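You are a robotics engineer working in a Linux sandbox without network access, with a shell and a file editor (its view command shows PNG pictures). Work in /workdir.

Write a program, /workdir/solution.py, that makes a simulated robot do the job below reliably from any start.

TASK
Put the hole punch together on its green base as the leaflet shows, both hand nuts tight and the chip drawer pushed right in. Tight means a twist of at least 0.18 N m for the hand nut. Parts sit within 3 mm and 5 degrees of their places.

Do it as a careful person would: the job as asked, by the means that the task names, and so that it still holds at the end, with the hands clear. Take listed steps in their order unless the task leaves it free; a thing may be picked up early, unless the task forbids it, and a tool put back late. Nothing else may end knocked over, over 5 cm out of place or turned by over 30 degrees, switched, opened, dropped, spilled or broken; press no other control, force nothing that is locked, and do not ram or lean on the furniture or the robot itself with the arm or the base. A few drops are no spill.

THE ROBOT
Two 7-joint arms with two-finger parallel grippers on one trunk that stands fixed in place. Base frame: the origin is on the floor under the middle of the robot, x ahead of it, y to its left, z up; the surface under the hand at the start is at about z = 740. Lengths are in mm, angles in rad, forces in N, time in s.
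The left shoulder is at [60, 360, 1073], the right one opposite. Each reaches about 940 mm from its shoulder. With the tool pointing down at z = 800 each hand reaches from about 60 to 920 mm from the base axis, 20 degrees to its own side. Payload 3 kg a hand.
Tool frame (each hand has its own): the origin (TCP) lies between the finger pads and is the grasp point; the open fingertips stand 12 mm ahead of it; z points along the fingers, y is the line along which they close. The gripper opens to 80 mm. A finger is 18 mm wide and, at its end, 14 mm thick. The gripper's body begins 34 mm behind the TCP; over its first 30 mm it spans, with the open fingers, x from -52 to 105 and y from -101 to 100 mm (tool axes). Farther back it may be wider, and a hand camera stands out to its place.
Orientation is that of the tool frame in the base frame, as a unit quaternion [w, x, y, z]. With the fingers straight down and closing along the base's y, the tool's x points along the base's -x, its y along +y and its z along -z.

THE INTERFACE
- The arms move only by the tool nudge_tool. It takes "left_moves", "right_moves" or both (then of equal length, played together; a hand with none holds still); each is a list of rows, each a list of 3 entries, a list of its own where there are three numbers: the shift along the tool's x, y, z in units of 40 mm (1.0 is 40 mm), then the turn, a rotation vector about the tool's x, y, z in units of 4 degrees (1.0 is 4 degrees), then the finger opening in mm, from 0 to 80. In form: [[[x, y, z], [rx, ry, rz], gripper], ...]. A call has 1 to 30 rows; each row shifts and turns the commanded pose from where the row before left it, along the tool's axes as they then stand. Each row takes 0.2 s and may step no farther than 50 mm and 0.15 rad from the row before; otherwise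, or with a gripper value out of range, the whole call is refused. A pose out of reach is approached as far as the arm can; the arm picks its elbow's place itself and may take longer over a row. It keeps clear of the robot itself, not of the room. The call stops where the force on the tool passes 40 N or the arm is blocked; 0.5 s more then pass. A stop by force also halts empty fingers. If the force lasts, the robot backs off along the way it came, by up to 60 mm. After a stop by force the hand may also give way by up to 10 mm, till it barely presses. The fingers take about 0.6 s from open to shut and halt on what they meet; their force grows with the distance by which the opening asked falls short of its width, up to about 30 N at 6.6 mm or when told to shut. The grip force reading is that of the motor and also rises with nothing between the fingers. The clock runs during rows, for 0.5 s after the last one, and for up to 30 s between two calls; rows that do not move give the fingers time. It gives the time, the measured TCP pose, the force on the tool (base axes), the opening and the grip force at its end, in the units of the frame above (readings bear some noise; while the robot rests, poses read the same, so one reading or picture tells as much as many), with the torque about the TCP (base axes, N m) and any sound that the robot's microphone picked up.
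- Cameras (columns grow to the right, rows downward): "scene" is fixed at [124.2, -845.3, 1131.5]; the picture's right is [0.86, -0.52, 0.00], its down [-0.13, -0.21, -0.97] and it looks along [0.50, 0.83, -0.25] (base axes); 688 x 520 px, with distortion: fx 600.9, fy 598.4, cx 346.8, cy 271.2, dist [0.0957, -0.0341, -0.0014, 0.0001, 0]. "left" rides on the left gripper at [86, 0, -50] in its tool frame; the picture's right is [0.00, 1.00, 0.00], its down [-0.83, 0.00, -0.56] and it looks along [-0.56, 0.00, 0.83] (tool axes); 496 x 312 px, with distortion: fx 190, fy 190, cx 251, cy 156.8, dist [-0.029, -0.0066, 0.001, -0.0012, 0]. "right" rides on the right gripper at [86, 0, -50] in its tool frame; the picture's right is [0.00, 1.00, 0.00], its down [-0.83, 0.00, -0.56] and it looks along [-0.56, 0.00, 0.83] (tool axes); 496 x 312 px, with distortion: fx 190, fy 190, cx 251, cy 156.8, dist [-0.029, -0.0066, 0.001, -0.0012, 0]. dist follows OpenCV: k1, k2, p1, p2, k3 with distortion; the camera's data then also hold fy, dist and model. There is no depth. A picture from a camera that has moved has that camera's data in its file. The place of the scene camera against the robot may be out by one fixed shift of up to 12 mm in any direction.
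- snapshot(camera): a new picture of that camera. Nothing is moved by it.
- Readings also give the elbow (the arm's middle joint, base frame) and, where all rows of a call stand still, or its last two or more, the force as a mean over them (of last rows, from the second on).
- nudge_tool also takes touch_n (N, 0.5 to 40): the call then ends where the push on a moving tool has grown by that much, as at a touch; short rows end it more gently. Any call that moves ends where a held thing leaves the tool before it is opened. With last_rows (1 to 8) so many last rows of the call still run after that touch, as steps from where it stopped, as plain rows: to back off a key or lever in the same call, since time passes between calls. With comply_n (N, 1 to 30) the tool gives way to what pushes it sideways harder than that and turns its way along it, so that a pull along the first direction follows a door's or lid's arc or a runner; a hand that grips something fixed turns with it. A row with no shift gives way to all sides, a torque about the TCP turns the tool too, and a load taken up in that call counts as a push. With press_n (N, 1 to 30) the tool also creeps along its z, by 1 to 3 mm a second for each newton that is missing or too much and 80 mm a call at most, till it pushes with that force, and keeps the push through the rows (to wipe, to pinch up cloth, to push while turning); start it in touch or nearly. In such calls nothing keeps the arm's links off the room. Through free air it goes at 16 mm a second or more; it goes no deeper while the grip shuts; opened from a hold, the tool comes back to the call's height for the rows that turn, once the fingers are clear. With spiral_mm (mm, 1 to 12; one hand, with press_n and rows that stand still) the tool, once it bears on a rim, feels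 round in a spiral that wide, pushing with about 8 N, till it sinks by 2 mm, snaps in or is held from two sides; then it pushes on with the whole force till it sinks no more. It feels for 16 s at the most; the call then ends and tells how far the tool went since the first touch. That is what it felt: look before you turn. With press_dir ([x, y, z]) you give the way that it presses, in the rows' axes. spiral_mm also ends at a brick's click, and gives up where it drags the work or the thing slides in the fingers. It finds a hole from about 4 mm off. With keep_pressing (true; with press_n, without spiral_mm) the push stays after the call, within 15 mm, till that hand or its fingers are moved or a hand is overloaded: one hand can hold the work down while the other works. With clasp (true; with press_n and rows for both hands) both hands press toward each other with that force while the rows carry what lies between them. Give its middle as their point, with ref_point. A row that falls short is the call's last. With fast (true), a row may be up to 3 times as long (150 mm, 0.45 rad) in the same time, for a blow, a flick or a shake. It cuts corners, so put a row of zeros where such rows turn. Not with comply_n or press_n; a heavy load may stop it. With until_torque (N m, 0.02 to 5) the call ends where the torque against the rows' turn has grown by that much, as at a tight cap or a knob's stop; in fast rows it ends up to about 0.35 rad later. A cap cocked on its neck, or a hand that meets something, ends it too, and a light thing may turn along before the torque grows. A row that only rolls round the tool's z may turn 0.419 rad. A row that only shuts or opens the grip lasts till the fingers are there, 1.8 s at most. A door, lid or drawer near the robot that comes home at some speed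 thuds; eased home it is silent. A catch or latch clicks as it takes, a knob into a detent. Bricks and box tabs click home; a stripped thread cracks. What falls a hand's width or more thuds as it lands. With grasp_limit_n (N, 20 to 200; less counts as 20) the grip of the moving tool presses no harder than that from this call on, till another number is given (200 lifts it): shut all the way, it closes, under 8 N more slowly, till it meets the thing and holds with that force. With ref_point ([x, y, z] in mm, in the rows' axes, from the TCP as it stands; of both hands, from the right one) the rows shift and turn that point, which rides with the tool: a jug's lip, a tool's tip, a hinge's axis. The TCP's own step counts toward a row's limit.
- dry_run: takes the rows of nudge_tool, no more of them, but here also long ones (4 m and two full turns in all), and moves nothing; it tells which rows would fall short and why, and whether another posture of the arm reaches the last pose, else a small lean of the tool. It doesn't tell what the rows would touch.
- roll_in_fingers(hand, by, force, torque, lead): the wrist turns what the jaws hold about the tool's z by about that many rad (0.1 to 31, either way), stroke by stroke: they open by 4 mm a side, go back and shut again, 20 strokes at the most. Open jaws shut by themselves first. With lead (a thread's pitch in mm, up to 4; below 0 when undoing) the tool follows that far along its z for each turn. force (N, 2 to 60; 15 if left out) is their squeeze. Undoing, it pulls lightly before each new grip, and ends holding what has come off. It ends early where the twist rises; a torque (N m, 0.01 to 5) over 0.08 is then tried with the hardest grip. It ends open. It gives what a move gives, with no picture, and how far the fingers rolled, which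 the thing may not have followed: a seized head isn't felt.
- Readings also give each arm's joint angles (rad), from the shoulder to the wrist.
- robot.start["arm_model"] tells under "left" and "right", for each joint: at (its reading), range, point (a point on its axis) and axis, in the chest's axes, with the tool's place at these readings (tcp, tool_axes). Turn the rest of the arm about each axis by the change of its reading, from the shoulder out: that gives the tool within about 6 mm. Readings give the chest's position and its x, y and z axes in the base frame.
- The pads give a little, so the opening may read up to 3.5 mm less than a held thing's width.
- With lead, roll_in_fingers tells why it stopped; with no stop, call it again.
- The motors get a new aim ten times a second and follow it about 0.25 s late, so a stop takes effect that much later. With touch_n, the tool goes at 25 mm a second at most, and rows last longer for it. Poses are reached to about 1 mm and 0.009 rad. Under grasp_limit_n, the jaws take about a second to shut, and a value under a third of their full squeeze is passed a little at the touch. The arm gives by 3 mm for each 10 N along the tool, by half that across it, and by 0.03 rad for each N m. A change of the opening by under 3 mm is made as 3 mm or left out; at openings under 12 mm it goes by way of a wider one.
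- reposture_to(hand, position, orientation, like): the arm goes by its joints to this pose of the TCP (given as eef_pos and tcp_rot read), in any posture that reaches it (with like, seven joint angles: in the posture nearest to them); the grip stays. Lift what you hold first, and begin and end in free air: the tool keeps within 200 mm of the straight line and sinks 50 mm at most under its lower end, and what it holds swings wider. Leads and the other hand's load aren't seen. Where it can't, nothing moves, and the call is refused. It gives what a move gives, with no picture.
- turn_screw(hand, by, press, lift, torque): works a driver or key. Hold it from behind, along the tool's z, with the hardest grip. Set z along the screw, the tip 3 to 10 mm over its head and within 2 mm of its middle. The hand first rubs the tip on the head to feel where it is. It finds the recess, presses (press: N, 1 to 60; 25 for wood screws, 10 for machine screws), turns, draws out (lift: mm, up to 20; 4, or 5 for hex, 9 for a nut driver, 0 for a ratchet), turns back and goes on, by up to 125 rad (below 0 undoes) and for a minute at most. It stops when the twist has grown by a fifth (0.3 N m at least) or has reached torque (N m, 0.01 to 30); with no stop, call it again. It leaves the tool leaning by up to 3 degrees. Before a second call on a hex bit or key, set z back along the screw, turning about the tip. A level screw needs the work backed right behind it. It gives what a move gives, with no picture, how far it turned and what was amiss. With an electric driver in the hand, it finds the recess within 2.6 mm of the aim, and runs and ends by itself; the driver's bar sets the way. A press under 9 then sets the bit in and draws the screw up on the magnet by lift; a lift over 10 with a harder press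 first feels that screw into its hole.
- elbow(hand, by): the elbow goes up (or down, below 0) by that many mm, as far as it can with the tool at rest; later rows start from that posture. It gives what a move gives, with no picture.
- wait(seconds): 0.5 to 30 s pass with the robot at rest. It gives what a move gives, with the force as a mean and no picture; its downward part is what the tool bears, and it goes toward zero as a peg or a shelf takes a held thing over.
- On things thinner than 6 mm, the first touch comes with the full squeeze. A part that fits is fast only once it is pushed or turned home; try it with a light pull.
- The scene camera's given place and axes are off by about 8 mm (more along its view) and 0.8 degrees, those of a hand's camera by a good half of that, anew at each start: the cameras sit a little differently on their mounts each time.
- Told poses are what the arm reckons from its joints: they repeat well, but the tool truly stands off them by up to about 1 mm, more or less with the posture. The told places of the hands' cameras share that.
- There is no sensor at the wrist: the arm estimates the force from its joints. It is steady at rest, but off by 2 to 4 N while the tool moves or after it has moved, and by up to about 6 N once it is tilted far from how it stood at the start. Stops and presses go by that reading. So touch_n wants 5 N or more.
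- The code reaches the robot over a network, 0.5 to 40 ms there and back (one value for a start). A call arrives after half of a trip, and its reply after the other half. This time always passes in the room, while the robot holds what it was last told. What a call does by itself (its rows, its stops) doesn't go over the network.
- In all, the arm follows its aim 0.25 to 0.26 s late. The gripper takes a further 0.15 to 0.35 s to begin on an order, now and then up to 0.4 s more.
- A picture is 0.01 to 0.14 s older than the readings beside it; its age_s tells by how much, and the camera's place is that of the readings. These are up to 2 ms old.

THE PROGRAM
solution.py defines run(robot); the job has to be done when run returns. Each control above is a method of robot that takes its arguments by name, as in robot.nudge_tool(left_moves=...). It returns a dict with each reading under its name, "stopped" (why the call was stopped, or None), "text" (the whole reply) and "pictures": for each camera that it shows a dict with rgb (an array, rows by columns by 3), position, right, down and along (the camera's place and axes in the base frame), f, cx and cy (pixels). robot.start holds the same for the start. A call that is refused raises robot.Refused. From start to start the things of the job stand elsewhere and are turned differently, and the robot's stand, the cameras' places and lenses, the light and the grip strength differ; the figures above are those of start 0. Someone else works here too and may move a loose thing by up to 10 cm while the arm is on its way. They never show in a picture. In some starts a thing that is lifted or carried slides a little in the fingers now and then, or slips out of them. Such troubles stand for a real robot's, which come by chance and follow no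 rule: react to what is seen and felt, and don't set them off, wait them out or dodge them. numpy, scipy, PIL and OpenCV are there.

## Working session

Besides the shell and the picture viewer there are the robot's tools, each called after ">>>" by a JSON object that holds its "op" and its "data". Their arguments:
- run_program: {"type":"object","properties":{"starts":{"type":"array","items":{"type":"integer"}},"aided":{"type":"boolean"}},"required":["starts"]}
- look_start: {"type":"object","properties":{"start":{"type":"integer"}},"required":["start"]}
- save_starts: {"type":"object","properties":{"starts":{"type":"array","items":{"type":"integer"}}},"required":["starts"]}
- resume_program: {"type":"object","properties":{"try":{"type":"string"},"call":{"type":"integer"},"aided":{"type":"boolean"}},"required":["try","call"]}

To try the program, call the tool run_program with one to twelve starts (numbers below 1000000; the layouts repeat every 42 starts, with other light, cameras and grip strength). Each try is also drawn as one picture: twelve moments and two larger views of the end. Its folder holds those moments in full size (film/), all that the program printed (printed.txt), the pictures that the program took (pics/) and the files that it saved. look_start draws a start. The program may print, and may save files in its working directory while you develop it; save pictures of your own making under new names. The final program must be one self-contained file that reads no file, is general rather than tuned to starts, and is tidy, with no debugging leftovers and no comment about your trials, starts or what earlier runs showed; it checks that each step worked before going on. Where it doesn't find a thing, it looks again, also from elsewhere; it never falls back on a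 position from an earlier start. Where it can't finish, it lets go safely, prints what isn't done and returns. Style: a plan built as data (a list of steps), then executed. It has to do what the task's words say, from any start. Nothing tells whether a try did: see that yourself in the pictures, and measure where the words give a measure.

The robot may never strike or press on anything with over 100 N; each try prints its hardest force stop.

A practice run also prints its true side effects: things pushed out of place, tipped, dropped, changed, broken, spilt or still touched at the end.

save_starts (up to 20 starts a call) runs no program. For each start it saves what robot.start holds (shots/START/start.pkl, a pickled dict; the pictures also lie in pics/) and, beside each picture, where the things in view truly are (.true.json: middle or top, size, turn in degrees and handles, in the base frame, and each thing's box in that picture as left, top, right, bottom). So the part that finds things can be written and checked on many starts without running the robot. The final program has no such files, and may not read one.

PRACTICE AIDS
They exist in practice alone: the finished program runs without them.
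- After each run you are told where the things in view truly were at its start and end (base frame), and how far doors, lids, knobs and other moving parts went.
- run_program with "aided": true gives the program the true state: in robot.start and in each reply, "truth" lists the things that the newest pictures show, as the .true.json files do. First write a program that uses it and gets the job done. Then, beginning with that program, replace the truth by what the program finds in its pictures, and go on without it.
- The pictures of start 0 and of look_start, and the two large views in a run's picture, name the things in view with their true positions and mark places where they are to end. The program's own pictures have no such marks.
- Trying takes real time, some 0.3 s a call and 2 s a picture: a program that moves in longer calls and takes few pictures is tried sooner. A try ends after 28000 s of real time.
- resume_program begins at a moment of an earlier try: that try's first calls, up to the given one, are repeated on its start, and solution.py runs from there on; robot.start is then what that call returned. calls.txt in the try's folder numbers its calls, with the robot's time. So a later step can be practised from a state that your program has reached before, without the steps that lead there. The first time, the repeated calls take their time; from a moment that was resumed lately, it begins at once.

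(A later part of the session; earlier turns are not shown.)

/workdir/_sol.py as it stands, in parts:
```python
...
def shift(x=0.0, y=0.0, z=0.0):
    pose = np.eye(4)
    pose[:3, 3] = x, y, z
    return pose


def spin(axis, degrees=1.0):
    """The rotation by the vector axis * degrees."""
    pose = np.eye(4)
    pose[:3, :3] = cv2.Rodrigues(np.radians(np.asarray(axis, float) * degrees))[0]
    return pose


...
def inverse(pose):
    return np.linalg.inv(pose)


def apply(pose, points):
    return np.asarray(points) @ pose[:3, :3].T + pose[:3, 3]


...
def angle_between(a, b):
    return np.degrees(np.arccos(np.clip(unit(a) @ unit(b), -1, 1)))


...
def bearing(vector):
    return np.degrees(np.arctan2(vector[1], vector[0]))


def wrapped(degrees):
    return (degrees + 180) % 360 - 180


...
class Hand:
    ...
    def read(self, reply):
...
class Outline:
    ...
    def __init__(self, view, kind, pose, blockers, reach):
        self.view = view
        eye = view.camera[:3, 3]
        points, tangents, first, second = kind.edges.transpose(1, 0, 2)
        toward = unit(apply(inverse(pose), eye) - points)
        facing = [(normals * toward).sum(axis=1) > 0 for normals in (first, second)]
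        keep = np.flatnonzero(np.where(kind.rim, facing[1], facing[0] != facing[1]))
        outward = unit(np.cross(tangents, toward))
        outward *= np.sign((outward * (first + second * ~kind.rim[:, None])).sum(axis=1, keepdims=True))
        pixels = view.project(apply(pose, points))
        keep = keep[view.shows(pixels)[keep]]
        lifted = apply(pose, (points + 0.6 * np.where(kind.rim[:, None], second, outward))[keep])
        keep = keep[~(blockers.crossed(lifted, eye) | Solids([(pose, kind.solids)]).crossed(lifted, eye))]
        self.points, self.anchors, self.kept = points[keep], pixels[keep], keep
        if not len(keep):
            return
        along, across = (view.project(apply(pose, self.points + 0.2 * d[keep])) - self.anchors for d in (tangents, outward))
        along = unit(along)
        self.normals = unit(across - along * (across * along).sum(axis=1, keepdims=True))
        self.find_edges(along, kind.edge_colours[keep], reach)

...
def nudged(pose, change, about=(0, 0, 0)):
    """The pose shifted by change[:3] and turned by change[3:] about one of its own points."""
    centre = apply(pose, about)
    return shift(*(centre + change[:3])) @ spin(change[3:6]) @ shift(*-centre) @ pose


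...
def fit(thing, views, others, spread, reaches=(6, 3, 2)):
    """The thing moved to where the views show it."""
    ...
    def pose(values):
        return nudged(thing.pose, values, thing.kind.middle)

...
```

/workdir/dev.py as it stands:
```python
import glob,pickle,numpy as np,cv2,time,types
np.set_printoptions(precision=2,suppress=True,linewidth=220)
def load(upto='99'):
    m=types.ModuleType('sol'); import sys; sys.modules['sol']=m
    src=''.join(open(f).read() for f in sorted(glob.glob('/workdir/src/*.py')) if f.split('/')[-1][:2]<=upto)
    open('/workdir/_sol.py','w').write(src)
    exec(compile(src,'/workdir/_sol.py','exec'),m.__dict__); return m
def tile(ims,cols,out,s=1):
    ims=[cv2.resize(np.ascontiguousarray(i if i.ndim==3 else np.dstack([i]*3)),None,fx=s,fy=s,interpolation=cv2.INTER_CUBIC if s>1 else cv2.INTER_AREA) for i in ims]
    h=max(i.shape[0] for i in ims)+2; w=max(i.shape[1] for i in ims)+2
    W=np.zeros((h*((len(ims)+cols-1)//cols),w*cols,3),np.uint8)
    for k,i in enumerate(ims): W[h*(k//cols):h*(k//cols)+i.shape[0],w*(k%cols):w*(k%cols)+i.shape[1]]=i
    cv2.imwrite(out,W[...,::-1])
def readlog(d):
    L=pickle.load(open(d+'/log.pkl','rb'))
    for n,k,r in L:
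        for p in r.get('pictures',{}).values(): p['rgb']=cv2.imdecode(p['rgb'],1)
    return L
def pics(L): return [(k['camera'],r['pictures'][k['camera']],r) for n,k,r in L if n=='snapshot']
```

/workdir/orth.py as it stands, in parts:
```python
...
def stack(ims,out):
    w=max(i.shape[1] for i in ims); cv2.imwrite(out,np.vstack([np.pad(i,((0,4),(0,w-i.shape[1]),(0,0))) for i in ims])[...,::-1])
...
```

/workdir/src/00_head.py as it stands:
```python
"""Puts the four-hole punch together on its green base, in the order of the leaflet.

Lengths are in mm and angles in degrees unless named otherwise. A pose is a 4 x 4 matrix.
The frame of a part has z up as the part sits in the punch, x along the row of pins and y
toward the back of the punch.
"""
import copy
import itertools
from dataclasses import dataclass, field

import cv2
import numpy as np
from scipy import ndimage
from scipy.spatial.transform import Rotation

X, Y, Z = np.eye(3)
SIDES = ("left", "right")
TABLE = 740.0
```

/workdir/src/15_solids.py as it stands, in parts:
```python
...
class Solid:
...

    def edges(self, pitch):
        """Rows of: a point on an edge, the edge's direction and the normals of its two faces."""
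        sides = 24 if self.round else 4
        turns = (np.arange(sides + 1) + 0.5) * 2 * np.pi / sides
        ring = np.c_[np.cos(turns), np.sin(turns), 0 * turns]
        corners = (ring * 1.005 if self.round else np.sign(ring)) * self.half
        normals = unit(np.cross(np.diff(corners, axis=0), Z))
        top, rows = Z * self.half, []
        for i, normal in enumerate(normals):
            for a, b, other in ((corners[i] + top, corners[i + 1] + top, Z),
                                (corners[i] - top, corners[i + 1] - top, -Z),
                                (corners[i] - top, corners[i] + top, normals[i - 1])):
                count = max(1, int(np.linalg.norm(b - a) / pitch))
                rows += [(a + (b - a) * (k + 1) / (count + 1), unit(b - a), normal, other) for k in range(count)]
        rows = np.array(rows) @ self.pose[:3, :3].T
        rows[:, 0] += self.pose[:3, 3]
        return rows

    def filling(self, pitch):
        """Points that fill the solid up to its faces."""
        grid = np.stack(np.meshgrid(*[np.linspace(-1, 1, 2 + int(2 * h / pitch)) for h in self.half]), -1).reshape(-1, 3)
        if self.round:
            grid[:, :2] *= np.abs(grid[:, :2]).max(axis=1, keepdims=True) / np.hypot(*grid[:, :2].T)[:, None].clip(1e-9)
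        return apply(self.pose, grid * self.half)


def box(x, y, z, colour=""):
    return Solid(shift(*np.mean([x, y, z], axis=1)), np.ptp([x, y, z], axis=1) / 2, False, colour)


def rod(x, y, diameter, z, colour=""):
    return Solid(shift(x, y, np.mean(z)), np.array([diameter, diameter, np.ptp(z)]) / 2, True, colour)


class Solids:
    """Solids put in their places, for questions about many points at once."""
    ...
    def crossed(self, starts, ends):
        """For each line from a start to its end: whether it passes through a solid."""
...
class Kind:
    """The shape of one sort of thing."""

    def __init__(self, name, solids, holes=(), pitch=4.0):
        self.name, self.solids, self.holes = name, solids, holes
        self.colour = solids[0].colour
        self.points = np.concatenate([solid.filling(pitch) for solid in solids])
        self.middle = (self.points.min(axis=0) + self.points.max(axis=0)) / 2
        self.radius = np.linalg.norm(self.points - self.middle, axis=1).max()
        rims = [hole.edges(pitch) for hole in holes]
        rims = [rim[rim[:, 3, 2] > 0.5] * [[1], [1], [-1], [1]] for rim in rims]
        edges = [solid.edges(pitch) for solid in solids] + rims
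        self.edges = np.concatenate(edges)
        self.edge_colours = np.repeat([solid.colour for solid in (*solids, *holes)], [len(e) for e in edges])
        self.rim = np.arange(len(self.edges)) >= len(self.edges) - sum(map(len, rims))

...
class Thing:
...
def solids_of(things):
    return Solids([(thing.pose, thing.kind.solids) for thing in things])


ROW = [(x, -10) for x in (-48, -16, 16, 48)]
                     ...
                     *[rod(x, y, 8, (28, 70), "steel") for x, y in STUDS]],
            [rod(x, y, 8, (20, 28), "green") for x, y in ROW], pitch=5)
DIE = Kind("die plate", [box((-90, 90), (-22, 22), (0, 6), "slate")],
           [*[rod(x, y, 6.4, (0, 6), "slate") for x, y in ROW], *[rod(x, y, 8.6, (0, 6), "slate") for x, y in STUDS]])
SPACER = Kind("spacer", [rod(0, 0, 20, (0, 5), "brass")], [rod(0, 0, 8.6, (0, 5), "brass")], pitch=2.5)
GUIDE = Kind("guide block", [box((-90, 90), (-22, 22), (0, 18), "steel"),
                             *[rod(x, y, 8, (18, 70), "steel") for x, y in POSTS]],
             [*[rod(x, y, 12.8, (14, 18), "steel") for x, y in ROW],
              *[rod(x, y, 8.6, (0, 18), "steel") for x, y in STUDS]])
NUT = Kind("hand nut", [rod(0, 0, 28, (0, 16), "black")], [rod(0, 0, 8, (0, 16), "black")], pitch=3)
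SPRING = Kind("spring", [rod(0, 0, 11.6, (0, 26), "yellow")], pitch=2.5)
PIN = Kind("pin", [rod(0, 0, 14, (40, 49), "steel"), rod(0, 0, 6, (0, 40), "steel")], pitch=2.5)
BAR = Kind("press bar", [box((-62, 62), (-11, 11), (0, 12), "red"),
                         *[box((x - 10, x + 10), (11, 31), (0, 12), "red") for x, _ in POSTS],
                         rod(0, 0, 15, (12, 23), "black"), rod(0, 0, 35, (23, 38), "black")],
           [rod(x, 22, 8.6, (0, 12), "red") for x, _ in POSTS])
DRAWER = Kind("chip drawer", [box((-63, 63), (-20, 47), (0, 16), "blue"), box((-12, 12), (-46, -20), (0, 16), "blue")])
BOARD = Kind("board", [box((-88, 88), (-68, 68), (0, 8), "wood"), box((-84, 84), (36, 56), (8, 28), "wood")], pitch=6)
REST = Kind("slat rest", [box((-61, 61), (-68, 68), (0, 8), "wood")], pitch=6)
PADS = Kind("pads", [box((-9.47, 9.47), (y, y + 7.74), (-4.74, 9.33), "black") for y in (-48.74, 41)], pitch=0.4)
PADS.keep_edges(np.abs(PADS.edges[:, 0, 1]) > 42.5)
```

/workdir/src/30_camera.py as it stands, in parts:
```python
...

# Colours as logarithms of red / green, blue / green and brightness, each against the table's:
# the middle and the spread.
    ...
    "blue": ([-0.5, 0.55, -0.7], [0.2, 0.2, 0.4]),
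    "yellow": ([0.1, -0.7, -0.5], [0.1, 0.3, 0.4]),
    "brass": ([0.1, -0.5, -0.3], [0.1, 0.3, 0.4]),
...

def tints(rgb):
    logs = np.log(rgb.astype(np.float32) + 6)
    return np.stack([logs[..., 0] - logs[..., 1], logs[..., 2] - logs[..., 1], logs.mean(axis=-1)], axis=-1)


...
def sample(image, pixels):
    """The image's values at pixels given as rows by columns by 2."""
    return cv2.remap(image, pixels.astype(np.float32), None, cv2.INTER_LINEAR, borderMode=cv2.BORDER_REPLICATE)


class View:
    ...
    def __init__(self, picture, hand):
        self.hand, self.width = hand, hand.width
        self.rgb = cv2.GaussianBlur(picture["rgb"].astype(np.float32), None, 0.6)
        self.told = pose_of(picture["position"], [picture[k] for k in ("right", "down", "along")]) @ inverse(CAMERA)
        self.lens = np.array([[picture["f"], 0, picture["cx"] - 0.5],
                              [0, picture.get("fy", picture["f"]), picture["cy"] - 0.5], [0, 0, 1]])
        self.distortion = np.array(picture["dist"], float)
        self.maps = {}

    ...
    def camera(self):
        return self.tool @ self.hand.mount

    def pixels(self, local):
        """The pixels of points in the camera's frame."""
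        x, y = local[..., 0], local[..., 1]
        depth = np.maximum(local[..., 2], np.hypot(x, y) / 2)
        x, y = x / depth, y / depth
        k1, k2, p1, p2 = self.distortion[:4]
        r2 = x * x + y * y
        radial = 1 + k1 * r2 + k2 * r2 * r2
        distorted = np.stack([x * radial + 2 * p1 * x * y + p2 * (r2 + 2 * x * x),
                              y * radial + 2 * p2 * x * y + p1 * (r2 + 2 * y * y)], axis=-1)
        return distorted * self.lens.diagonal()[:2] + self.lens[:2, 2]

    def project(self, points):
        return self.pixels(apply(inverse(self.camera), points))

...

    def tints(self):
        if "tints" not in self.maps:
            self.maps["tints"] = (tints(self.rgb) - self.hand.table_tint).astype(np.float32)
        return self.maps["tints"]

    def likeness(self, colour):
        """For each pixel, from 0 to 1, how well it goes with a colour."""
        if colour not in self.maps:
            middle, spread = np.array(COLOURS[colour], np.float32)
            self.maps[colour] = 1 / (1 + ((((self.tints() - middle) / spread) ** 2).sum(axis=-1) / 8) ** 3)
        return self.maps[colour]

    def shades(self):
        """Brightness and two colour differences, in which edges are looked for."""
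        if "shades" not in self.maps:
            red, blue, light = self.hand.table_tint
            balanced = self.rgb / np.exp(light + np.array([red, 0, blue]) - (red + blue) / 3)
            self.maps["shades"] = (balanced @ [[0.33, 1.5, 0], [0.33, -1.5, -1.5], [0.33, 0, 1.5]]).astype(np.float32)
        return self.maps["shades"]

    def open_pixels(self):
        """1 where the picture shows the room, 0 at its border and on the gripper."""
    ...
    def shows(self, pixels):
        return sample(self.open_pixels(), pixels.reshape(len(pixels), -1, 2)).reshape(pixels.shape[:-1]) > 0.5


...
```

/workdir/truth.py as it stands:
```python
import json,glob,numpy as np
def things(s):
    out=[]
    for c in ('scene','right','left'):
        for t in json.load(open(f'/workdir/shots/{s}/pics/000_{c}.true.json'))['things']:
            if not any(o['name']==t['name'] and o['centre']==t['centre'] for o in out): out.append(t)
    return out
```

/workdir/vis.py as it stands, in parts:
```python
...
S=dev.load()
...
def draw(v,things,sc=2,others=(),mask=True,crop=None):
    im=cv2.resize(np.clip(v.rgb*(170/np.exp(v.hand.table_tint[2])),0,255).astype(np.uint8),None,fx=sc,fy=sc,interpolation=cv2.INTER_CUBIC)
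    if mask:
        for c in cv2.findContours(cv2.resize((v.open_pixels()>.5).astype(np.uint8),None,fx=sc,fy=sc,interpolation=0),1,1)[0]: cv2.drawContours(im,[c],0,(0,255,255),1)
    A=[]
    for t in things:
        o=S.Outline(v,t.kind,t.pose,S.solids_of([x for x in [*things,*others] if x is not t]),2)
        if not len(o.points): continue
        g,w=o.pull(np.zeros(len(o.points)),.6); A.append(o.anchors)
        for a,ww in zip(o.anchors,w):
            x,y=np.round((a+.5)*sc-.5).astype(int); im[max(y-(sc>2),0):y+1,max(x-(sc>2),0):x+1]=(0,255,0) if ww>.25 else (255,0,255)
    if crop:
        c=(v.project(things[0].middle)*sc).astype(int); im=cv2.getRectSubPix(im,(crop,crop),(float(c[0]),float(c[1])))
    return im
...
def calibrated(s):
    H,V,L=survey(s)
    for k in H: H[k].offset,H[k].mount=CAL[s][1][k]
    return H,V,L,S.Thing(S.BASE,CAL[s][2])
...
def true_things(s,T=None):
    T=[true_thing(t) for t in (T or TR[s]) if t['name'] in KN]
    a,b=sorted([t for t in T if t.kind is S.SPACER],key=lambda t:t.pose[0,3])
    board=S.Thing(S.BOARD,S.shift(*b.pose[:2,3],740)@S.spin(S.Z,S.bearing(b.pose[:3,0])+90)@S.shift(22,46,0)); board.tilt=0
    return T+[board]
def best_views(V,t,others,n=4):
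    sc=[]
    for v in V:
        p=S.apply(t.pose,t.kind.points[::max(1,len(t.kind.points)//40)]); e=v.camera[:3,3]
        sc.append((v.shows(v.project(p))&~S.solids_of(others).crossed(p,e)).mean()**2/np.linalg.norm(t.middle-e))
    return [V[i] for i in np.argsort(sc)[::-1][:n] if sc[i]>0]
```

View /workdir/v/a.png

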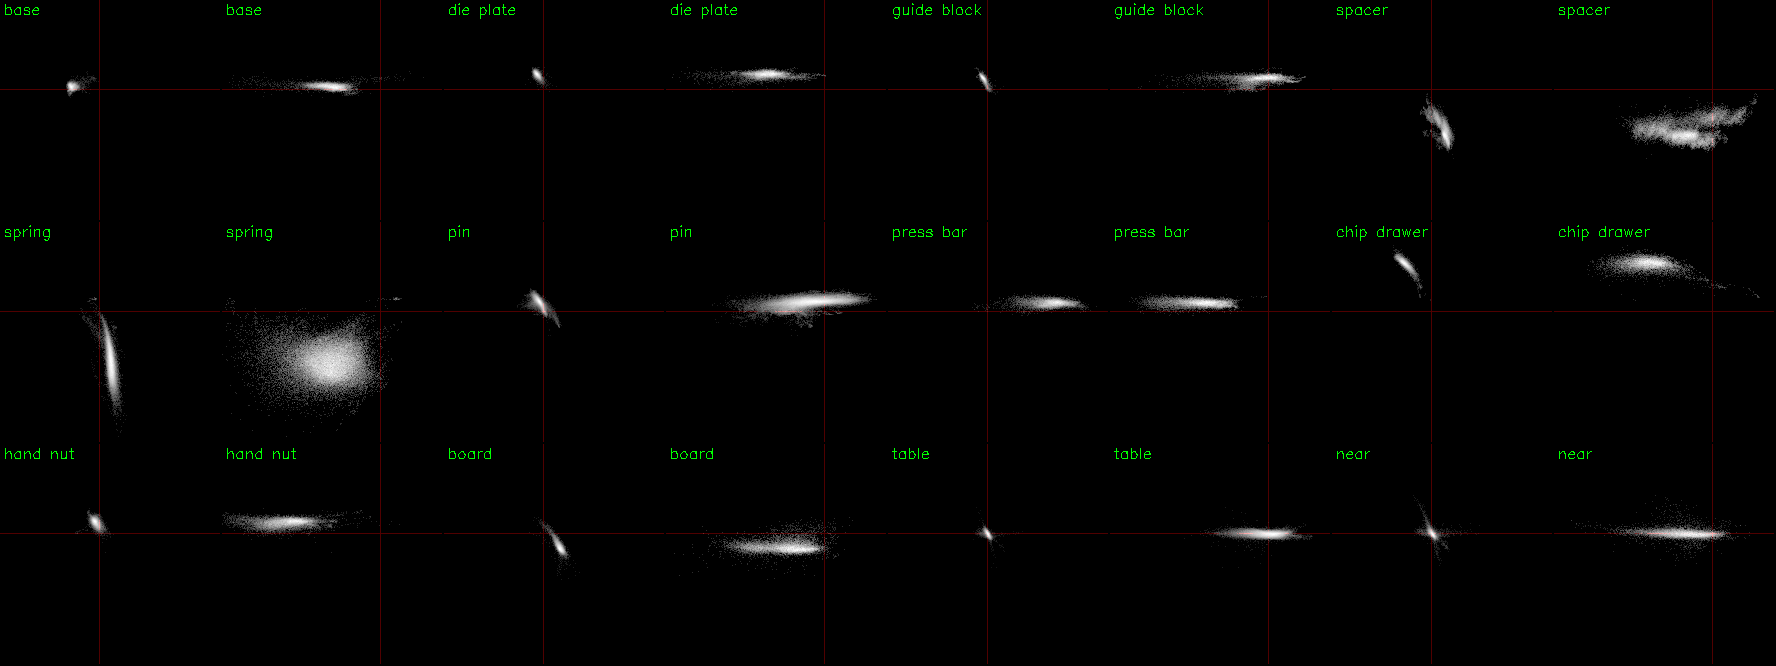

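```bash
cd /workdir && python - <<'E'
s=open('src/30_camera.py').read()
a=s.index('# Colours as log'); b=s.index("def tints")
s=s[:a]+'''# Colours as ranges of the logarithms of red / green, blue / green and brightness, against the table's.
COLOURS = {
    "table": [(-0.04, 0.045), (-0.06, 0.048), (-1.0, 0.5)],
    "green": [(-0.5, -0.15), (-0.08, 0.14), (-2, 0.4)],
    "steel": [(-0.14, 0.05), (0.048, 0.23), (-0.85, 1)],
    "slate": [(-0.14, 0.01), (0.07, 0.25), (-1.5, -0.15)],
    "black": [(-0.13, 0.06), (0.02, 0.23), (-3, -0.5)],
    "red": [(0.28, 1.5), (-0.03, 0.24), (-2, 0.5)],
    "blue": [(-0.6, -0.07), (0.27, 0.9), (-2, 0.5)],
    "yellow": [(-0.08, 0.25), (-1.5, -0.245), (-2, 1)],
    "wood": [(0.075, 0.28), (-0.245, -0.03), (-1.4, 0.4)],
}


def likeness(tint, colour):
    """From 0 to 1: how well each tint goes with a colour."""
    low, high = np.array(COLOURS[colour], np.float32).T
    within = np.minimum(tint - low, high - tint) / np.float32([0.04, 0.04, 0.3])
    return np.clip(0.5 + np.minimum(np.minimum(within[..., 0], within[..., 1]), within[..., 2]), 0, 1)


'''+s[b:]
a=s.index('    def tints(self):'); b=s.index("    def shades")
s=s[:a]+'''    def tints(self):
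        """Each pixel's tint against that of the table around it."""
        if "tints" not in self.maps:
            tint = (tints(self.rgb) - self.hand.table_tint).astype(np.float32)
            coarse = np.ascontiguousarray(tint[2::4, 2::4])
            bare = likeness(coarse, "table")[..., None] ** 2 * self.open_pixels()[2::4, 2::4, None]
            around = cv2.GaussianBlur(np.dstack([coarse * bare, bare]), None, 8)
            self.maps["tints"] = tint - cv2.resize(around[..., :3] / (around[..., 3:] + 0.08), tint.shape[1::-1])
        return self.maps["tints"]

    def likeness(self, colour):
        if colour not in self.maps:
            self.maps[colour] = likeness(self.tints(), colour)
        return self.maps[colour]

'''+s[b:]
open('src/30_camera.py','w').write(s)
s=open('src/15_solids.py').read()
s=s.replace('"brass"','"yellow"')
a=s.index("BOARD = Kind"); b=s.index("PADS = Kind")
s=s[:a]+'''BOARD = Kind("board", [box((-88, 88), (-68, 68), (0, 8), "wood"), box((-80, 80), (35, 57), (8, 28), "wood"),
                       *[rod(x, 0, 6, (8, 22), "steel") for x in (-66, -22, 22, 66)],
                       *[rod(x, -46, 12, (8, 16), "wood") for x in (-66, -22)]],
             [rod(x, 46, 7, (8, 28), "wood") for x in (-66, -22, 22, 66)], pitch=5)
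REST = Kind("slat rest", [*[box((x - 5, x + 5), (-68, 68), (0, 8), "wood") for x in (-56, 56)],
                          *[box((-51, 51), (y - 5, y + 5), (0, 4), "wood") for y in (-63, 63)]], pitch=5)
'''+s[b:]
open('src/15_solids.py','w').write(s)
s=open('vis.py').read()
s=s.replace("    return T+[board]","""    d=[t for t in T if t.kind is S.DIE][0]; rest=S.Thing(S.REST,d.pose@S.shift(0,38,-8)); rest.tilt=0
    return T+[board,rest]""")
s=s.replace("im[max(y-(sc>2),0):y+1,max(x-(sc>2),0):x+1]","im[max(y-1,0):y+1,max(x-1,0):x+1]")
open('vis.py','w').write(s)
E
cat > t.py <<'E'
from vis import *
globals().update({k:v for k,v in S.__dict__.items() if k[0]!='_'})
ims=[]
H,V,L,b=calibrated(0); T=true_things(0)+[b]
for k,ix in ((BOARD,(1,3,4)),(REST,(1,11,14))):
    t=[t for t in T if t.kind is k][0]; O=[o for o in T if o is not t]; vs=best_views(V,t,O)
    f=fit(t,vs,O,[2,2,0,0,0,2]); print(k.name,f.middle-t.middle,'%.2f'%f.support)
    for i in ix: ims.append(draw(V[i],[f],4,O,False,640))
dev.tile(ims,3,'v/a.png')
E
python t.py
```

```text
board [ 1.04 -0.08  0.  ] 0.33
slat rest [1.02 0.36 0.  ] 0.33
```

View /workdir/v/a.png

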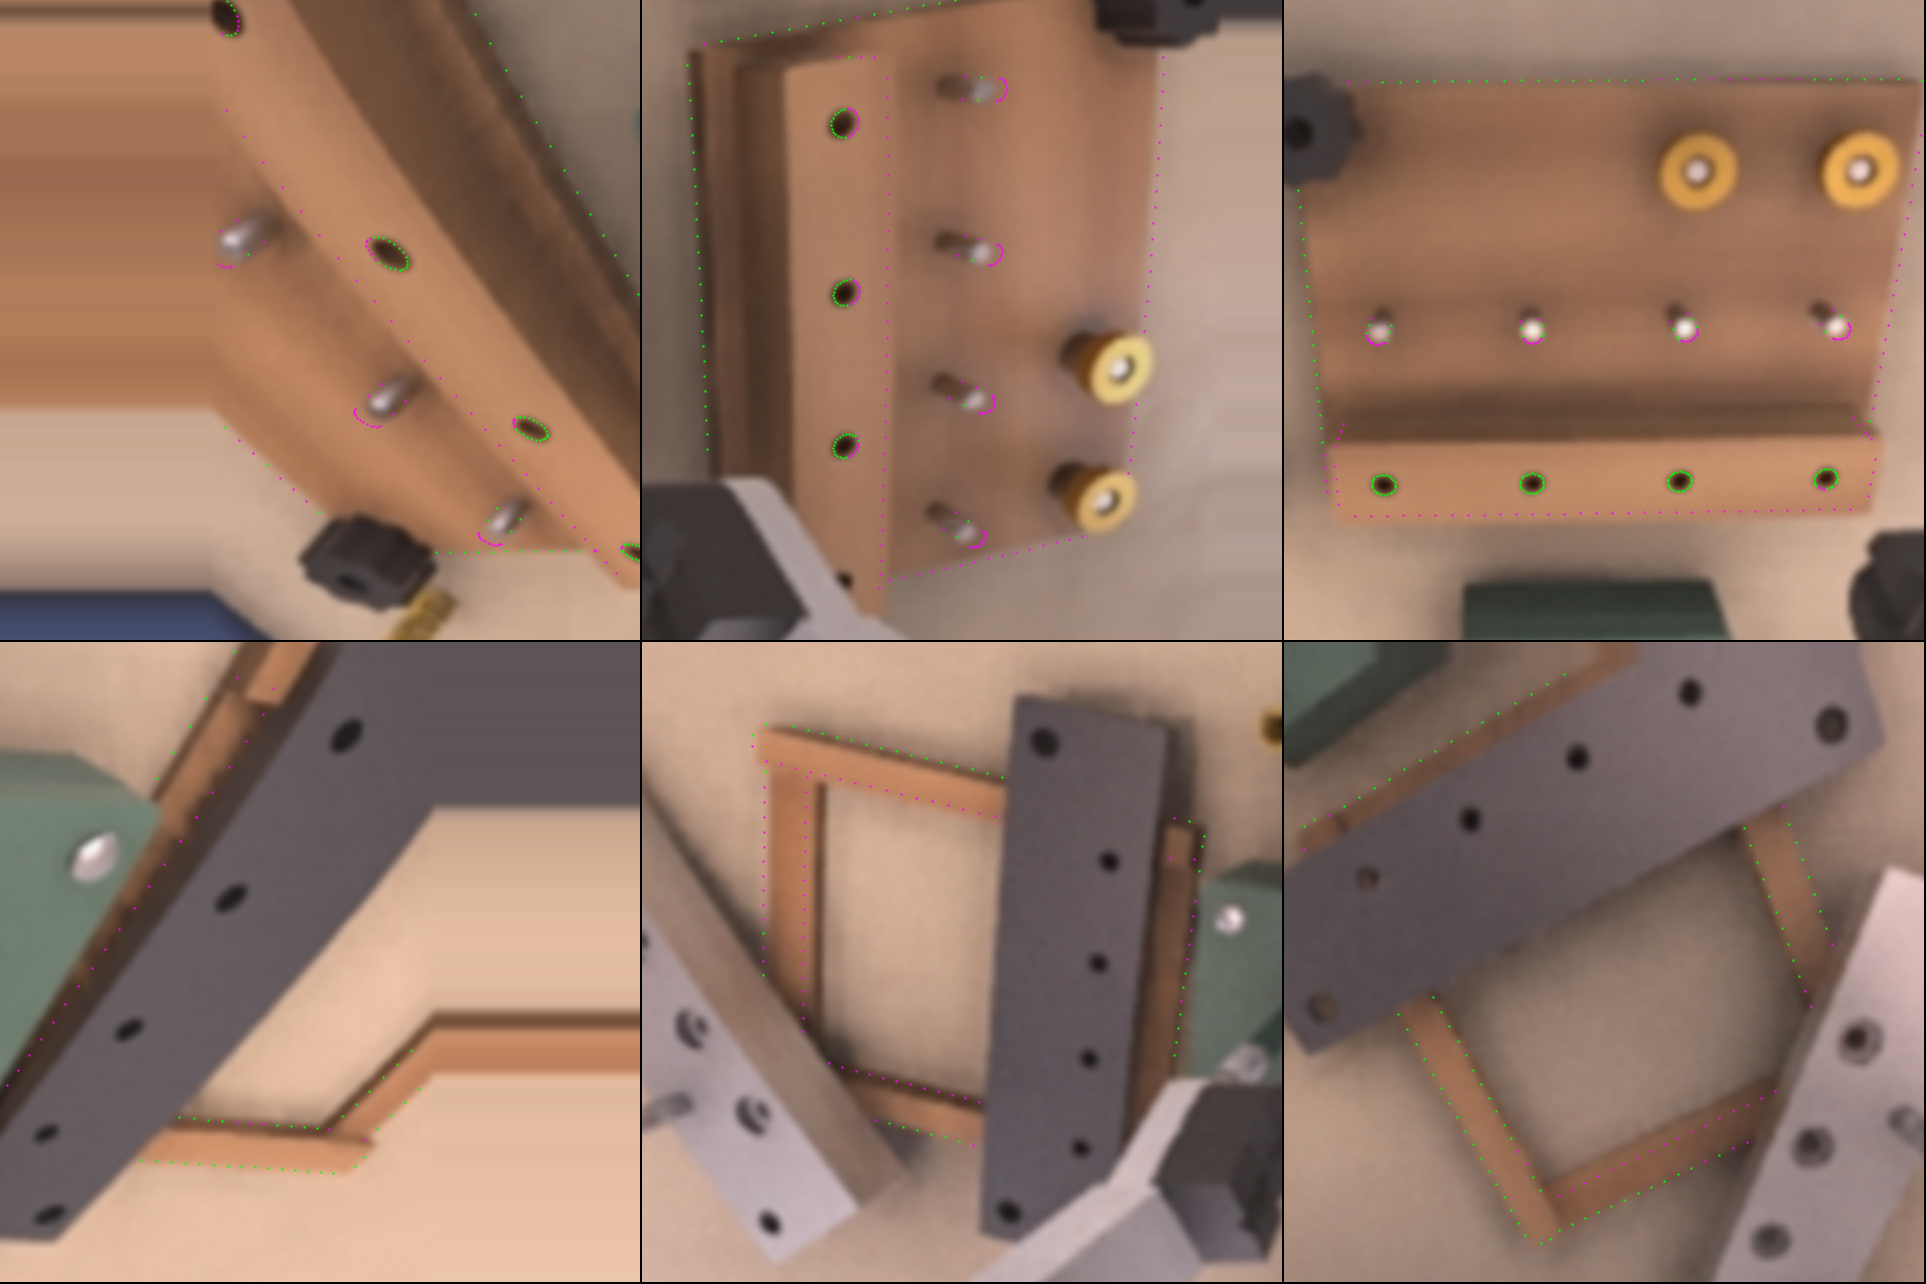

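```bash
cd /workdir && python - <<'E'
s=open('src/15_solids.py').read()
s=s.replace("box((-80, 80), (35, 57), (8, 28)","box((-82, 82), (34, 58), (8, 28)").replace('rod(x, 0, 6, (8, 22), "steel")','rod(x, 0, 6, (8, 20), "steel")')
s=s.replace('box((-51, 51), (y - 5, y + 5), (0, 4), "wood") for y in (-63, 63)','box((-51, 51), (y - 6, y + 6), (0, 4), "wood") for y in (-62, 62)')
s=s.replace('''    def __init__(self, name, solids, holes=(), pitch=4.0):
        self.name, self.solids, self.holes = name, solids, holes
''','''    def __init__(self, name, solids, holes=(), pitch=4.0, lies=(0,), lifts=(0, 8)):
        """lies: the tilts about x in which it may rest; lifts: the heights of what it may rest on."""
        self.name, self.solids, self.holes, self.lies, self.lifts = name, solids, holes, lies, lifts
        self.round = all(solid.round and not solid.pose[:2, 3].any() for solid in solids)
''')
s=s.replace('[rod(0, 0, 8.6, (0, 5), "yellow")], pitch=2.5)','[rod(0, 0, 8.6, (0, 5), "yellow")],\n              pitch=2.5, lifts=(0, 8, 16))')
s=s.replace('(0, 26), "yellow")], pitch=2.5)','(0, 26), "yellow")], pitch=2.5, lies=(0, 90))')
s=s.replace('rod(0, 0, 6, (0, 40), "steel")], pitch=2.5)','rod(0, 0, 6, (3, 40), "steel"), rod(0, 0, 4.4, (0, 3), "steel")],\n           pitch=2.5, lies=(84, 0, 180))')
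s=s.replace('for x in (-66, -22, 22, 66)], pitch=5)','for x in (-66, -22, 22, 66)], pitch=5, lifts=(0,))').replace('for y in (-62, 62)]], pitch=5)','for y in (-62, 62)]], pitch=5, lifts=(0,))')
s=s.replace('for x, y in ROW], pitch=5)','for x, y in ROW], pitch=5, lifts=(0,))')
open('src/15_solids.py','w').write(s)
s=open('src/30_camera.py').read()
s=s.replace('''            self.maps["shades"] = (balanced @ [[0.33, 1.5, 0], [0.33, -1.5, -1.5], [0.33, 0, 1.5]]).astype(np.float32)''','''            mixed = balanced @ [[0.33, 1.5, 0], [0.33, -1.5, -1.5], [0.33, 0, 1.5]]
            steel = 0.25 * cv2.GaussianBlur(self.likeness("steel"), None, 0.7)
            self.maps["shades"] = np.dstack([mixed, steel]).astype(np.float32)''')
s=s.replace('"""Brightness and two colour differences, in which edges are looked for."""','"""Brightness, two colour differences and the likeness to steel: edges are looked for in these."""')
open('src/30_camera.py','w').write(s)
E
cat > src/45_find.py <<'E'


# ---------------------------------------------------------------- finding things

class Area:
    """A level grid over a part of the table; rows run along x, columns along y."""
    STEP = 2.0

    def __init__(self, low, high):
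        self.origin = np.array(low[:2], float)
        self.grid = np.stack(np.meshgrid(*[np.arange(a, b, self.STEP) for a, b in zip(low[:2], high[:2])], indexing="ij"), -1)

    def level(self, height):
        return np.dstack([self.grid, np.full(self.grid.shape[:2], height)])

    def cells(self, points):
        return np.round((points[..., :2] - self.origin) / self.STEP).astype(np.int32)

    def cover(self, image, points, value):
        """Paints the convex hull of the points."""
        cv2.fillConvexPoly(image, cv2.convexHull(np.ascontiguousarray(self.cells(points)[:, ::-1])), value)

    def seen(self, view, colour, height, known):
        """How well each cell at that height goes with the colour in a view, and what the view's word weighs."""
        eye, points = view.camera[:3, 3], self.level(height)
        pixels = view.project(points)
        weight = sample(view.open_pixels(), pixels)
        for thing in known:
            for solid in thing.kind.solids:
                corners = apply(thing.pose, solid.corners)
                if corners[:, 2].max() > height:
                    corners[:, 2] = corners[:, 2].clip(height, eye[2] - 10)
                    self.cover(weight, eye + (corners - eye) * (eye[2] - height) / (eye[2] - corners[:, 2:]), 0)
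        nearness = 200 / np.linalg.norm(points - eye, axis=2).astype(np.float32)
        return sample(view.likeness(colour), pixels), weight * nearness ** 3

    def blend(self, views, colour, height, known):
        shares, weights = np.array([self.seen(view, colour, height, known) for view in views]).transpose(1, 0, 2, 3)
        return (shares * weights).sum(axis=0) / (weights.sum(axis=0) + 0.02)


def resting(kind, tilt, lift):
    """The pose of a thing that rests with its middle over the origin."""
    pose = spin(X, tilt) @ shift(*-kind.middle)
    return shift(0, 0, TABLE + lift - apply(pose, kind.points)[:, 2].min()) @ pose


def guesses(kind, views, area, known, count):
    """The poses at which the kind's cross-section goes best with the colours seen from above."""
    found, span = [], Area.STEP * np.ceil(kind.radius / Area.STEP + 3)
    around = Area([-span, -span], [span + 1, span + 1])
    for tilt, lift in itertools.product(kind.lies, kind.lifts):
        rest = resting(kind, tilt, lift)
        height = TABLE + lift + 4 if tilt else min(apply(rest, kind.solids[0].corners)[:, 2].max() - 2, TABLE + lift + 44)
        shares = area.blend(views, kind.colour, height, known)
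        yaws = [0] if kind.round and tilt % 180 == 0 else range(0, 360, 6 if kind.radius > 50 else 12)
        best, best_yaw = np.zeros_like(shares), np.zeros_like(shares)
        for yaw in yaws:
            gaps = Solids([(spin(Z, yaw) @ rest, kind.solids)]).gaps(around.level(height).reshape(-1, 3))
            inside, ring = gaps < 0, (gaps > 1) & (gaps < 6)
            scores = cv2.filter2D(shares, -1, (inside / inside.sum() - ring / ring.sum()).reshape(around.grid.shape[:2]))
            best_yaw[scores > best] = yaw
            best = np.maximum(best, scores)
        peaks = (best > 0.22) & (best == ndimage.maximum_filter(best, int(kind.radius / Area.STEP) | 1))
        found += [(score, shift(*place) @ spin(Z, yaw) @ rest)
                  for score, place, yaw in zip(best[peaks], area.grid[peaks], best_yaw[peaks])]
    return [Thing(kind, pose) for _, pose in sorted(found, key=lambda guess: -guess[0])[:count]]


def visible_points(thing, view, others):
    """The pixels of those of the thing's inner points that a view shows, and their share of all."""
    points = apply(thing.pose, thing.kind.core)
    pixels = view.project(points)
    shown = view.shows(pixels) & ~others.crossed(points, view.camera[:3, 3])
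    return pixels[shown], shown.mean()


def best_views(thing, views, others, count=4):
    blockers = solids_of(others)
    merits = np.array([visible_points(thing, view, blockers)[1] ** 2 / np.linalg.norm(thing.middle - view.camera[:3, 3])
                       for view in views])
    return [views[i] for i in np.argsort(-merits)[:count] if merits[i] > 0.25 * merits.max()]


def colour_fill(thing, views, others):
    """The share of the thing's place that has its colour in these views."""
    blockers = solids_of(others)
    pixels = [visible_points(thing, view, blockers)[0] for view in views]
    shares = [sample(view.likeness(thing.kind.colour), p[None])[0] for view, p in zip(views, pixels) if len(p)]
    return np.concatenate(shares).mean() if shares else 0.0


def neighbours(thing, things):
    return [other for other in things if other is not thing
            and np.linalg.norm(other.middle - thing.middle) < other.kind.radius + thing.kind.radius + 70]


def confirm(guess, views, known, spread=(4, 4, 2, 4, 4, 5), reaches=(8, 5, 3, 2)):
    """The guess fitted to the best views; its support then tells both edges and colour."""
    others = neighbours(guess, known)
    views = best_views(guess, views, others)
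    thing = fit(guess, views, others, spread, reaches)
    thing.support *= colour_fill(thing, views, others)
    return thing


def overlap(a, b):
    return (solids_of([a]).gaps(apply(b.pose, b.kind.core)) < 0).mean()


def search(kind, views, area, known, count):
    """Up to so many things of a kind that aren't known yet, the best supported first."""
    tried = []
    for guess in guesses(kind, views, area, known, 3 * count + 3):
        turned = Thing(kind, nudged(guess.pose, np.array([0, 0, 0, 0, 0, 180]), kind.middle))
        tried += [confirm(g, views, known) for g in ([guess, turned] if kind.holes and not kind.round else [guess])]
    found = []
    for thing in sorted(tried, key=lambda t: -t.support):
        if all(overlap(other, thing) < 0.15 for other in neighbours(thing, known + found)):
            found.append(thing)
    return found
E
python - <<'E'
s=open('/workdir/src/15_solids.py').read()
s=s.replace('''    def edges(self, pitch):''','''    @functools.cached_property
    def corners(self):
        return self.filling(self.half.min() if self.round else 1e4)

    def edges(self, pitch):''')
s=s.replace('''        self.middle = (self''','''        cores = [apply(solid.pose, apply(inverse(solid.pose), solid.filling(pitch)) * (1 - 1.2 / solid.half).clip(0.3))
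                 for solid in solids if solid.colour == self.colour]
        self.core = np.random.default_rng(0).permutation(np.concatenate(cores))[:120]
        self.middle = (self''')
open('/workdir/src/15_solids.py','w').write(s)
s=open('/workdir/src/00_head.py').read()
s=s.replace("import itertools","import functools\nimport itertools")
open('/workdir/src/00_head.py','w').write(s)
E
cat > det.py <<'E'
from vis import *
globals().update({k:v for k,v in S.__dict__.items() if k[0]!='_'})
def err(f,T):
    c=[t for t in T if t.kind is f.kind]; t=min(c,key=lambda t:np.linalg.norm(t.middle-f.middle))
    d=np.linalg.norm(t.middle-f.middle); a=angle_between(t.pose[:3,2],f.pose[:3,2])
    if f.kind in(SPRING,NUT,SPACER): a=min(a,180-a)
    if t.tilt<60: a=abs(min(angle_between(Z,f.pose[:3,2]),180)-t.tilt)
    if not f.kind.round: a=max(a,abs(wrapped(bearing(t.pose[:3,0])-bearing(f.pose[:3,0]))))
    return d,a
def one(s):
    H,V,L,b=calibrated(s); T=true_things(s); known=[b]; c=b.pose[:3,3]; area=Area(c-[330,570,0],c+[300,560,0]); out=[]; t0=time.time()
    for k,n in ((BOARD,1),(DIE,1),(GUIDE,1),(REST,1),(BAR,1),(DRAWER,1),(NUT,2),(SPACER,2),(SPRING,4),(PIN,4)):
        F=search(k,V,area,known,n); known+=F[:n]
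        out.append((k.name,n,[(f.support,*err(f,T),f.pose) for f in F]))
    return s,out,time.time()-t0
if __name__=='__main__':
    from multiprocessing import Pool
    cv2.setNumThreads(1)
    ss=[int(a) for a in sys.argv[1:]] or range(42)
    R=Pool(2).map(one,ss,1); pickle.dump(R,open('det.pkl','wb')); print('time',np.mean([r[2] for r in R]))
    for i in range(10):
        good=[];bad=[];msg=[]
        for s,out,_ in R:
            name,n,F=out[i]
            for j,f in enumerate(F):
                ok=f[1]<3 and f[2]<7
                (good if ok else bad).append(f[:3])
                if j<n and not ok: msg.append('%d(%.2f %.0fmm %.0fdeg)'%(s,*f[:3]))
            if len(F)<n: msg.append('%d:only %d'%(s,len(F)))
        g=np.array(good); print(name,'good',len(g),'sup',np.percentile(g[:,0],[0,5,50]),'err',g[:,1:].mean(0),'false',np.sort([b[0] for b in bad if b[1]>10])[::-1][:4],*msg[:14])
E
export OMP_NUM_THREADS=1 OPENBLAS_NUM_THREADS=1; python det.py 0 4 25 40
```

```text
time 47.335748970508575
board good 4 sup [0.31 0.31 0.36] err [0.96 0.77] false [0.19 0.19 0.14 0.14]
die plate good 4 sup [0.42 0.42 0.44] err [0.88 0.41] false [0.11 0.09 0.08 0.08]
guide block good 4 sup [0.38 0.38 0.39] err [0.93 1.21] false [0.28 0.16 0.14 0.11]Traceback (most recent call last):
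  File "/workdir/det.py", line 30, in <module>
    g=np.array(good); print(name,'good',len(g),'sup',np.percentile(g[:,0],[0,5,50]),'err',g[:,1:].mean(0),'false',np.sort([b[0] for b in bad if b[1]>10])[::-1][:4],*msg[:14])
                                                                   ~^^^^^
IndexError: too many indices for array: array is 1-dimensional, but 2 were indexed
```

```bash
cd /workdir && export OMP_NUM_THREADS=1 OPENBLAS_NUM_THREADS=1; cat > t.py <<'E'
from det import *
import cProfile,pstats
cv2.setNumThreads(1)
p=cProfile.Profile(); s,out,t=p.runcall(one,0); pstats.Stats(p).sort_stats('tottime').print_stats(12)
for o in out: print(o[0],[np.round(f[:3],2).tolist() for f in o[2]])
E
python t.py | cut -c1-200
```

```text
         2099487 function calls (2099477 primitive calls) in 47.364 seconds

   Ordered by: internal time
   List reduced from 355 to 12 due to restriction <12>

   ncalls  tottime  percall  cumtime  percall filename:lineno(function)
      731   26.164    0.036   26.164    0.036 {filter2D}
    26706    4.429    0.000    4.894    0.000 /workdir/_sol.py:398(pixels)
    92990    3.693    0.000    3.693    0.000 {method 'reduce' of 'numpy.ufunc' objects}
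    71257    1.719    0.000    1.734    0.000 /workdir/_sol.py:45(apply)
    10334    1.274    0.000    1.274    0.000 {remap}
    23573    0.857    0.000    0.857    0.000 {Rodrigues}
      375    0.847    0.002    9.770    0.026 /workdir/_sol.py:679(seen)
      966    0.498    0.001    2.361    0.002 /workdir/_sol.py:155(gaps)
       10    0.427    0.043   39.518    3.952 /workdir/_sol.py:704(guesses)
     9354    0.419    0.000    0.426    0.000 /workdir/_sol.py:139(local)


board [[0.37, 1.73, 0.94], [0.19, 642.08, 177.41]]
die plate [[0.42, 1.34, 0.31], [0.09, 391.5, 177.14]]
guide block [[0.39, 1.47, 0.31], [0.28, 273.26, 134.68], [0.09, 267.27, 53.2]]
slat rest [[0.26, 7.37, 4.12], [0.18, 235.45, 3.88], [0.06, 121.75, 95.01]]
press bar [[0.42, 0.8, 0.54], [0.02, 493.03, 45.28], [0.02, 447.03, 138.7]]
chip drawer [[0.72, 0.93, 1.47]]
hand nut [[0.51, 1.05, 2.42], [0.4, 1.02, 2.14], [0.07, 732.07, 0.48], [0.06, 724.37, 2.2], [0.02, 141.77, 3.11], [0.02, 168.24, 1.22]]
spacer [[0.46, 1.2, 2.27], [0.4, 1.17, 1.21], [0.1, 152.03, 1.75], [0.08, 148.51, 1.71], [0.07, 364.78, 1.29], [0.07, 137.77, 2.78], [0.07, 83.26, 4.89], [0.07, 78.08, 7.36]]
spring [[0.71, 1.76, 2.27], [0.68, 1.18, 3.26], [0.64, 1.29, 0.88], [0.63, 1.14, 3.74], [0.23, 383.31, 91.76], [0.17, 309.48, 93.09], [0.05, 312.42, 0.91], [0.04, 293.27, 0.68], [0.01, 294.56, 1.38]]
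pin [[0.41, 1.01, 1.0], [0.37, 1.54, 4.88], [0.33, 1.2, 0.02], [0.32, 0.35, 1.92], [0.14, 349.21, 83.8], [0.12, 268.42, 83.44], [0.11, 284.79, 83.05]]
```

```bash
cd /workdir && export OMP_NUM_THREADS=1 OPENBLAS_NUM_THREADS=1; python - <<'E'
s=open('src/45_find.py').read()
s=s.replace('''    STEP = 2.0

    def __init__(self, low, high):
        self.origin = np.array(low[:2], float)
        self.grid = np.stack(np.meshgrid(*[np.arange(a, b, self.STEP) for a, b in zip(low[:2], high[:2])], indexing="ij"), -1)
''','''
    def __init__(self, low, high, step=2.0):
        self.low, self.high, self.step = np.array(low[:2], float), np.array(high[:2], float), step
        self.grid = np.stack(np.meshgrid(*[np.arange(a, b, step) for a, b in zip(self.low, self.high)], indexing="ij"), -1)
''')
s=s.replace("self.origin) / self.STEP","self.low) / self.step")
s=s.replace('''    found, span = [], Area.STEP * np.ceil(kind.radius / Area.STEP + 3)
    around = Area([-span, -span], [span + 1, span + 1])
''','''    area = Area(area.low, area.high, 4.0 if kind.radius > 50 else 2.0)
    found, span = [], area.step * np.ceil(kind.radius / area.step + 3)
    around = Area([-span, -span], [span + 1, span + 1], area.step)
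''')
s=s.replace("(gaps > 1) & (gaps < 6)","(gaps > 1) & (gaps < 3 * area.step)").replace("Area.STEP","area.step")
s=s.replace("(inside / inside.sum() - ring / ring.sum()).reshape","np.float32(inside / inside.sum() - ring / ring.sum()).reshape")
s=s.replace('''        eye, points = view.camera[:3, 3], self.level(height)
        pixels = view.project(points)
''','''        eye = view.camera[:3, 3]
        local = apply(inverse(view.camera), self.level(height)).astype(np.float32)
        pixels = view.pixels(local)
''').replace('''        nearness = 200 / np.linalg.norm(points - eye, axis=2).astype(np.float32)
''','''        nearness = 200 / np.sqrt(local[..., 0] ** 2 + local[..., 1] ** 2 + local[..., 2] ** 2)
''')
s=s.replace('''    def level(self, height):
        return np.dstack([self.grid, np.full(self.grid.shape[:2], height)])
''','''    def level(self, height):
        return self.grid + height * Z
''').replace('''        self.grid = np.stack(np.meshgrid(*[np.arange(a, b, step) for a, b in zip(self.low, self.high)], indexing="ij"), -1)
''','''        self.grid = np.mgrid[low[0]:high[0]:step, low[1]:high[1]:step, 0:1][..., 0].transpose(1, 2, 0).copy()
''')
open('src/45_find.py','w').write(s)
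s=open('src/30_camera.py').read()
s=s.replace('''        self.distortion = np.array(picture["dist"], float)''','''        self.distortion = np.array(picture["dist"], float)''').replace("k1, k2, p1, p2 = self.distortion[:4]","k1, k2, p1, p2 = self.distortion[:4].tolist()\n        (fx, _, cx), (_, fy, cy) = self.lens[:2].tolist()")
s=s.replace('''        distorted = np.stack([x * radial + 2 * p1 * x * y + p2 * (r2 + 2 * x * x),
                              y * radial + 2 * p2 * x * y + p1 * (r2 + 2 * y * y)], axis=-1)
        return distorted * self.lens.diagonal()[:2] + self.lens[:2, 2]''','''        return np.stack([cx + fx * (x * radial + 2 * p1 * x * y + p2 * (r2 + 2 * x * x)),
                         cy + fy * (y * radial + 2 * p2 * x * y + p1 * (r2 + 2 * y * y))], axis=-1)''')
open('src/30_camera.py','w').write(s)
s=open('src/15_solids.py').read()
s=s.replace('''REST = Kind("slat rest", [*[box((x - 5, x + 5), (-68, 68), (0, 8), "wood") for x in (-56, 56)],
                          *[box((-51, 51), (y - 6, y + 6), (0, 4), "wood") for y in (-62, 62)]]''','''REST = Kind("slat rest", [*[box((-51, 51), (y - 6, y + 6), (0, 4), "wood") for y in (-62, 62)],
                          *[box((x - 5, x + 5), (-68, 68), (0, 8), "wood") for x in (-56, 56)]]''')
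open('src/15_solids.py','w').write(s)
s=open('det.py').read()
s=s.replace("    if not f.kind.round: a=max(a,abs(wrapped(bearing(t.pose[:3,0])-bearing(f.pose[:3,0]))))","    if not f.kind.round: m=2 if f.kind is REST else 1; a=max(a,abs(wrapped(m*(bearing(t.pose[:3,0])-bearing(f.pose[:3,0]))))/m)")
s=s.replace("g=np.array(good);","g=np.array(good+[(1,0,0)]);")
open('det.py','w').write(s)
E
python det.py
```

```text
time 27.007877486092703
board good 43 sup [0.26 0.3  0.36] err [1.06 0.7 ] false [0.21 0.2  0.19 0.19]
die plate good 43 sup [0.36 0.39 0.46] err [0.7  0.44] false [0.12 0.11 0.1  0.1 ]
guide block good 43 sup [0.31 0.32 0.39] err [0.92 0.83] false [0.3  0.27 0.26 0.26]
slat rest good 43 sup [0.33 0.35 0.4 ] err [1.18 0.69] false [0.28 0.28 0.28 0.27]
press bar good 43 sup [0.32 0.33 0.39] err [0.72 0.77] false [0.09 0.08 0.07 0.06]
chip drawer good 43 sup [0.6  0.64 0.7 ] err [0.91 1.44] false []
hand nut good 83 sup [0.21 0.29 0.44] err [0.8  2.06] false [0.21 0.2  0.19 0.19] 2(0.24 8mm 24deg) 38(0.36 1mm 8deg)
spacer good 80 sup [0.27 0.33 0.4 ] err [0.94 1.85] false [0.27 0.26 0.25 0.23] 7(0.19 654mm 3deg) 8(0.21 647mm 1deg) 24(0.18 645mm 3deg) 24(0.18 652mm 2deg) 30(0.18 661mm 3deg)
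spring good 168 sup [0.35 0.5  0.65] err [1.02 1.9 ] false [0.42 0.38 0.37 0.37] 26(0.37 3mm 3deg)
pin good 148 sup [0.23 0.27 0.39] err [1.11 2.29] false [0.72 0.47 0.38 0.36] 1(0.38 20mm 82deg) 1(0.36 30mm 79deg) 3(0.30 2mm 8deg) 3(0.30 1mm 166deg) 3(0.18 243mm 91deg) 4(0.47 480mm 167deg) 4(0.37 4mm 12deg) 10(0.72 199mm 85deg) 11(0.22 2mm 9deg) 12(0.40 2mm 168deg) 16(0.27 2mm 8deg) 18(0.46 1mm 159deg) 18(0.13 131mm 85deg) 20(0.15 413mm 79deg)
```

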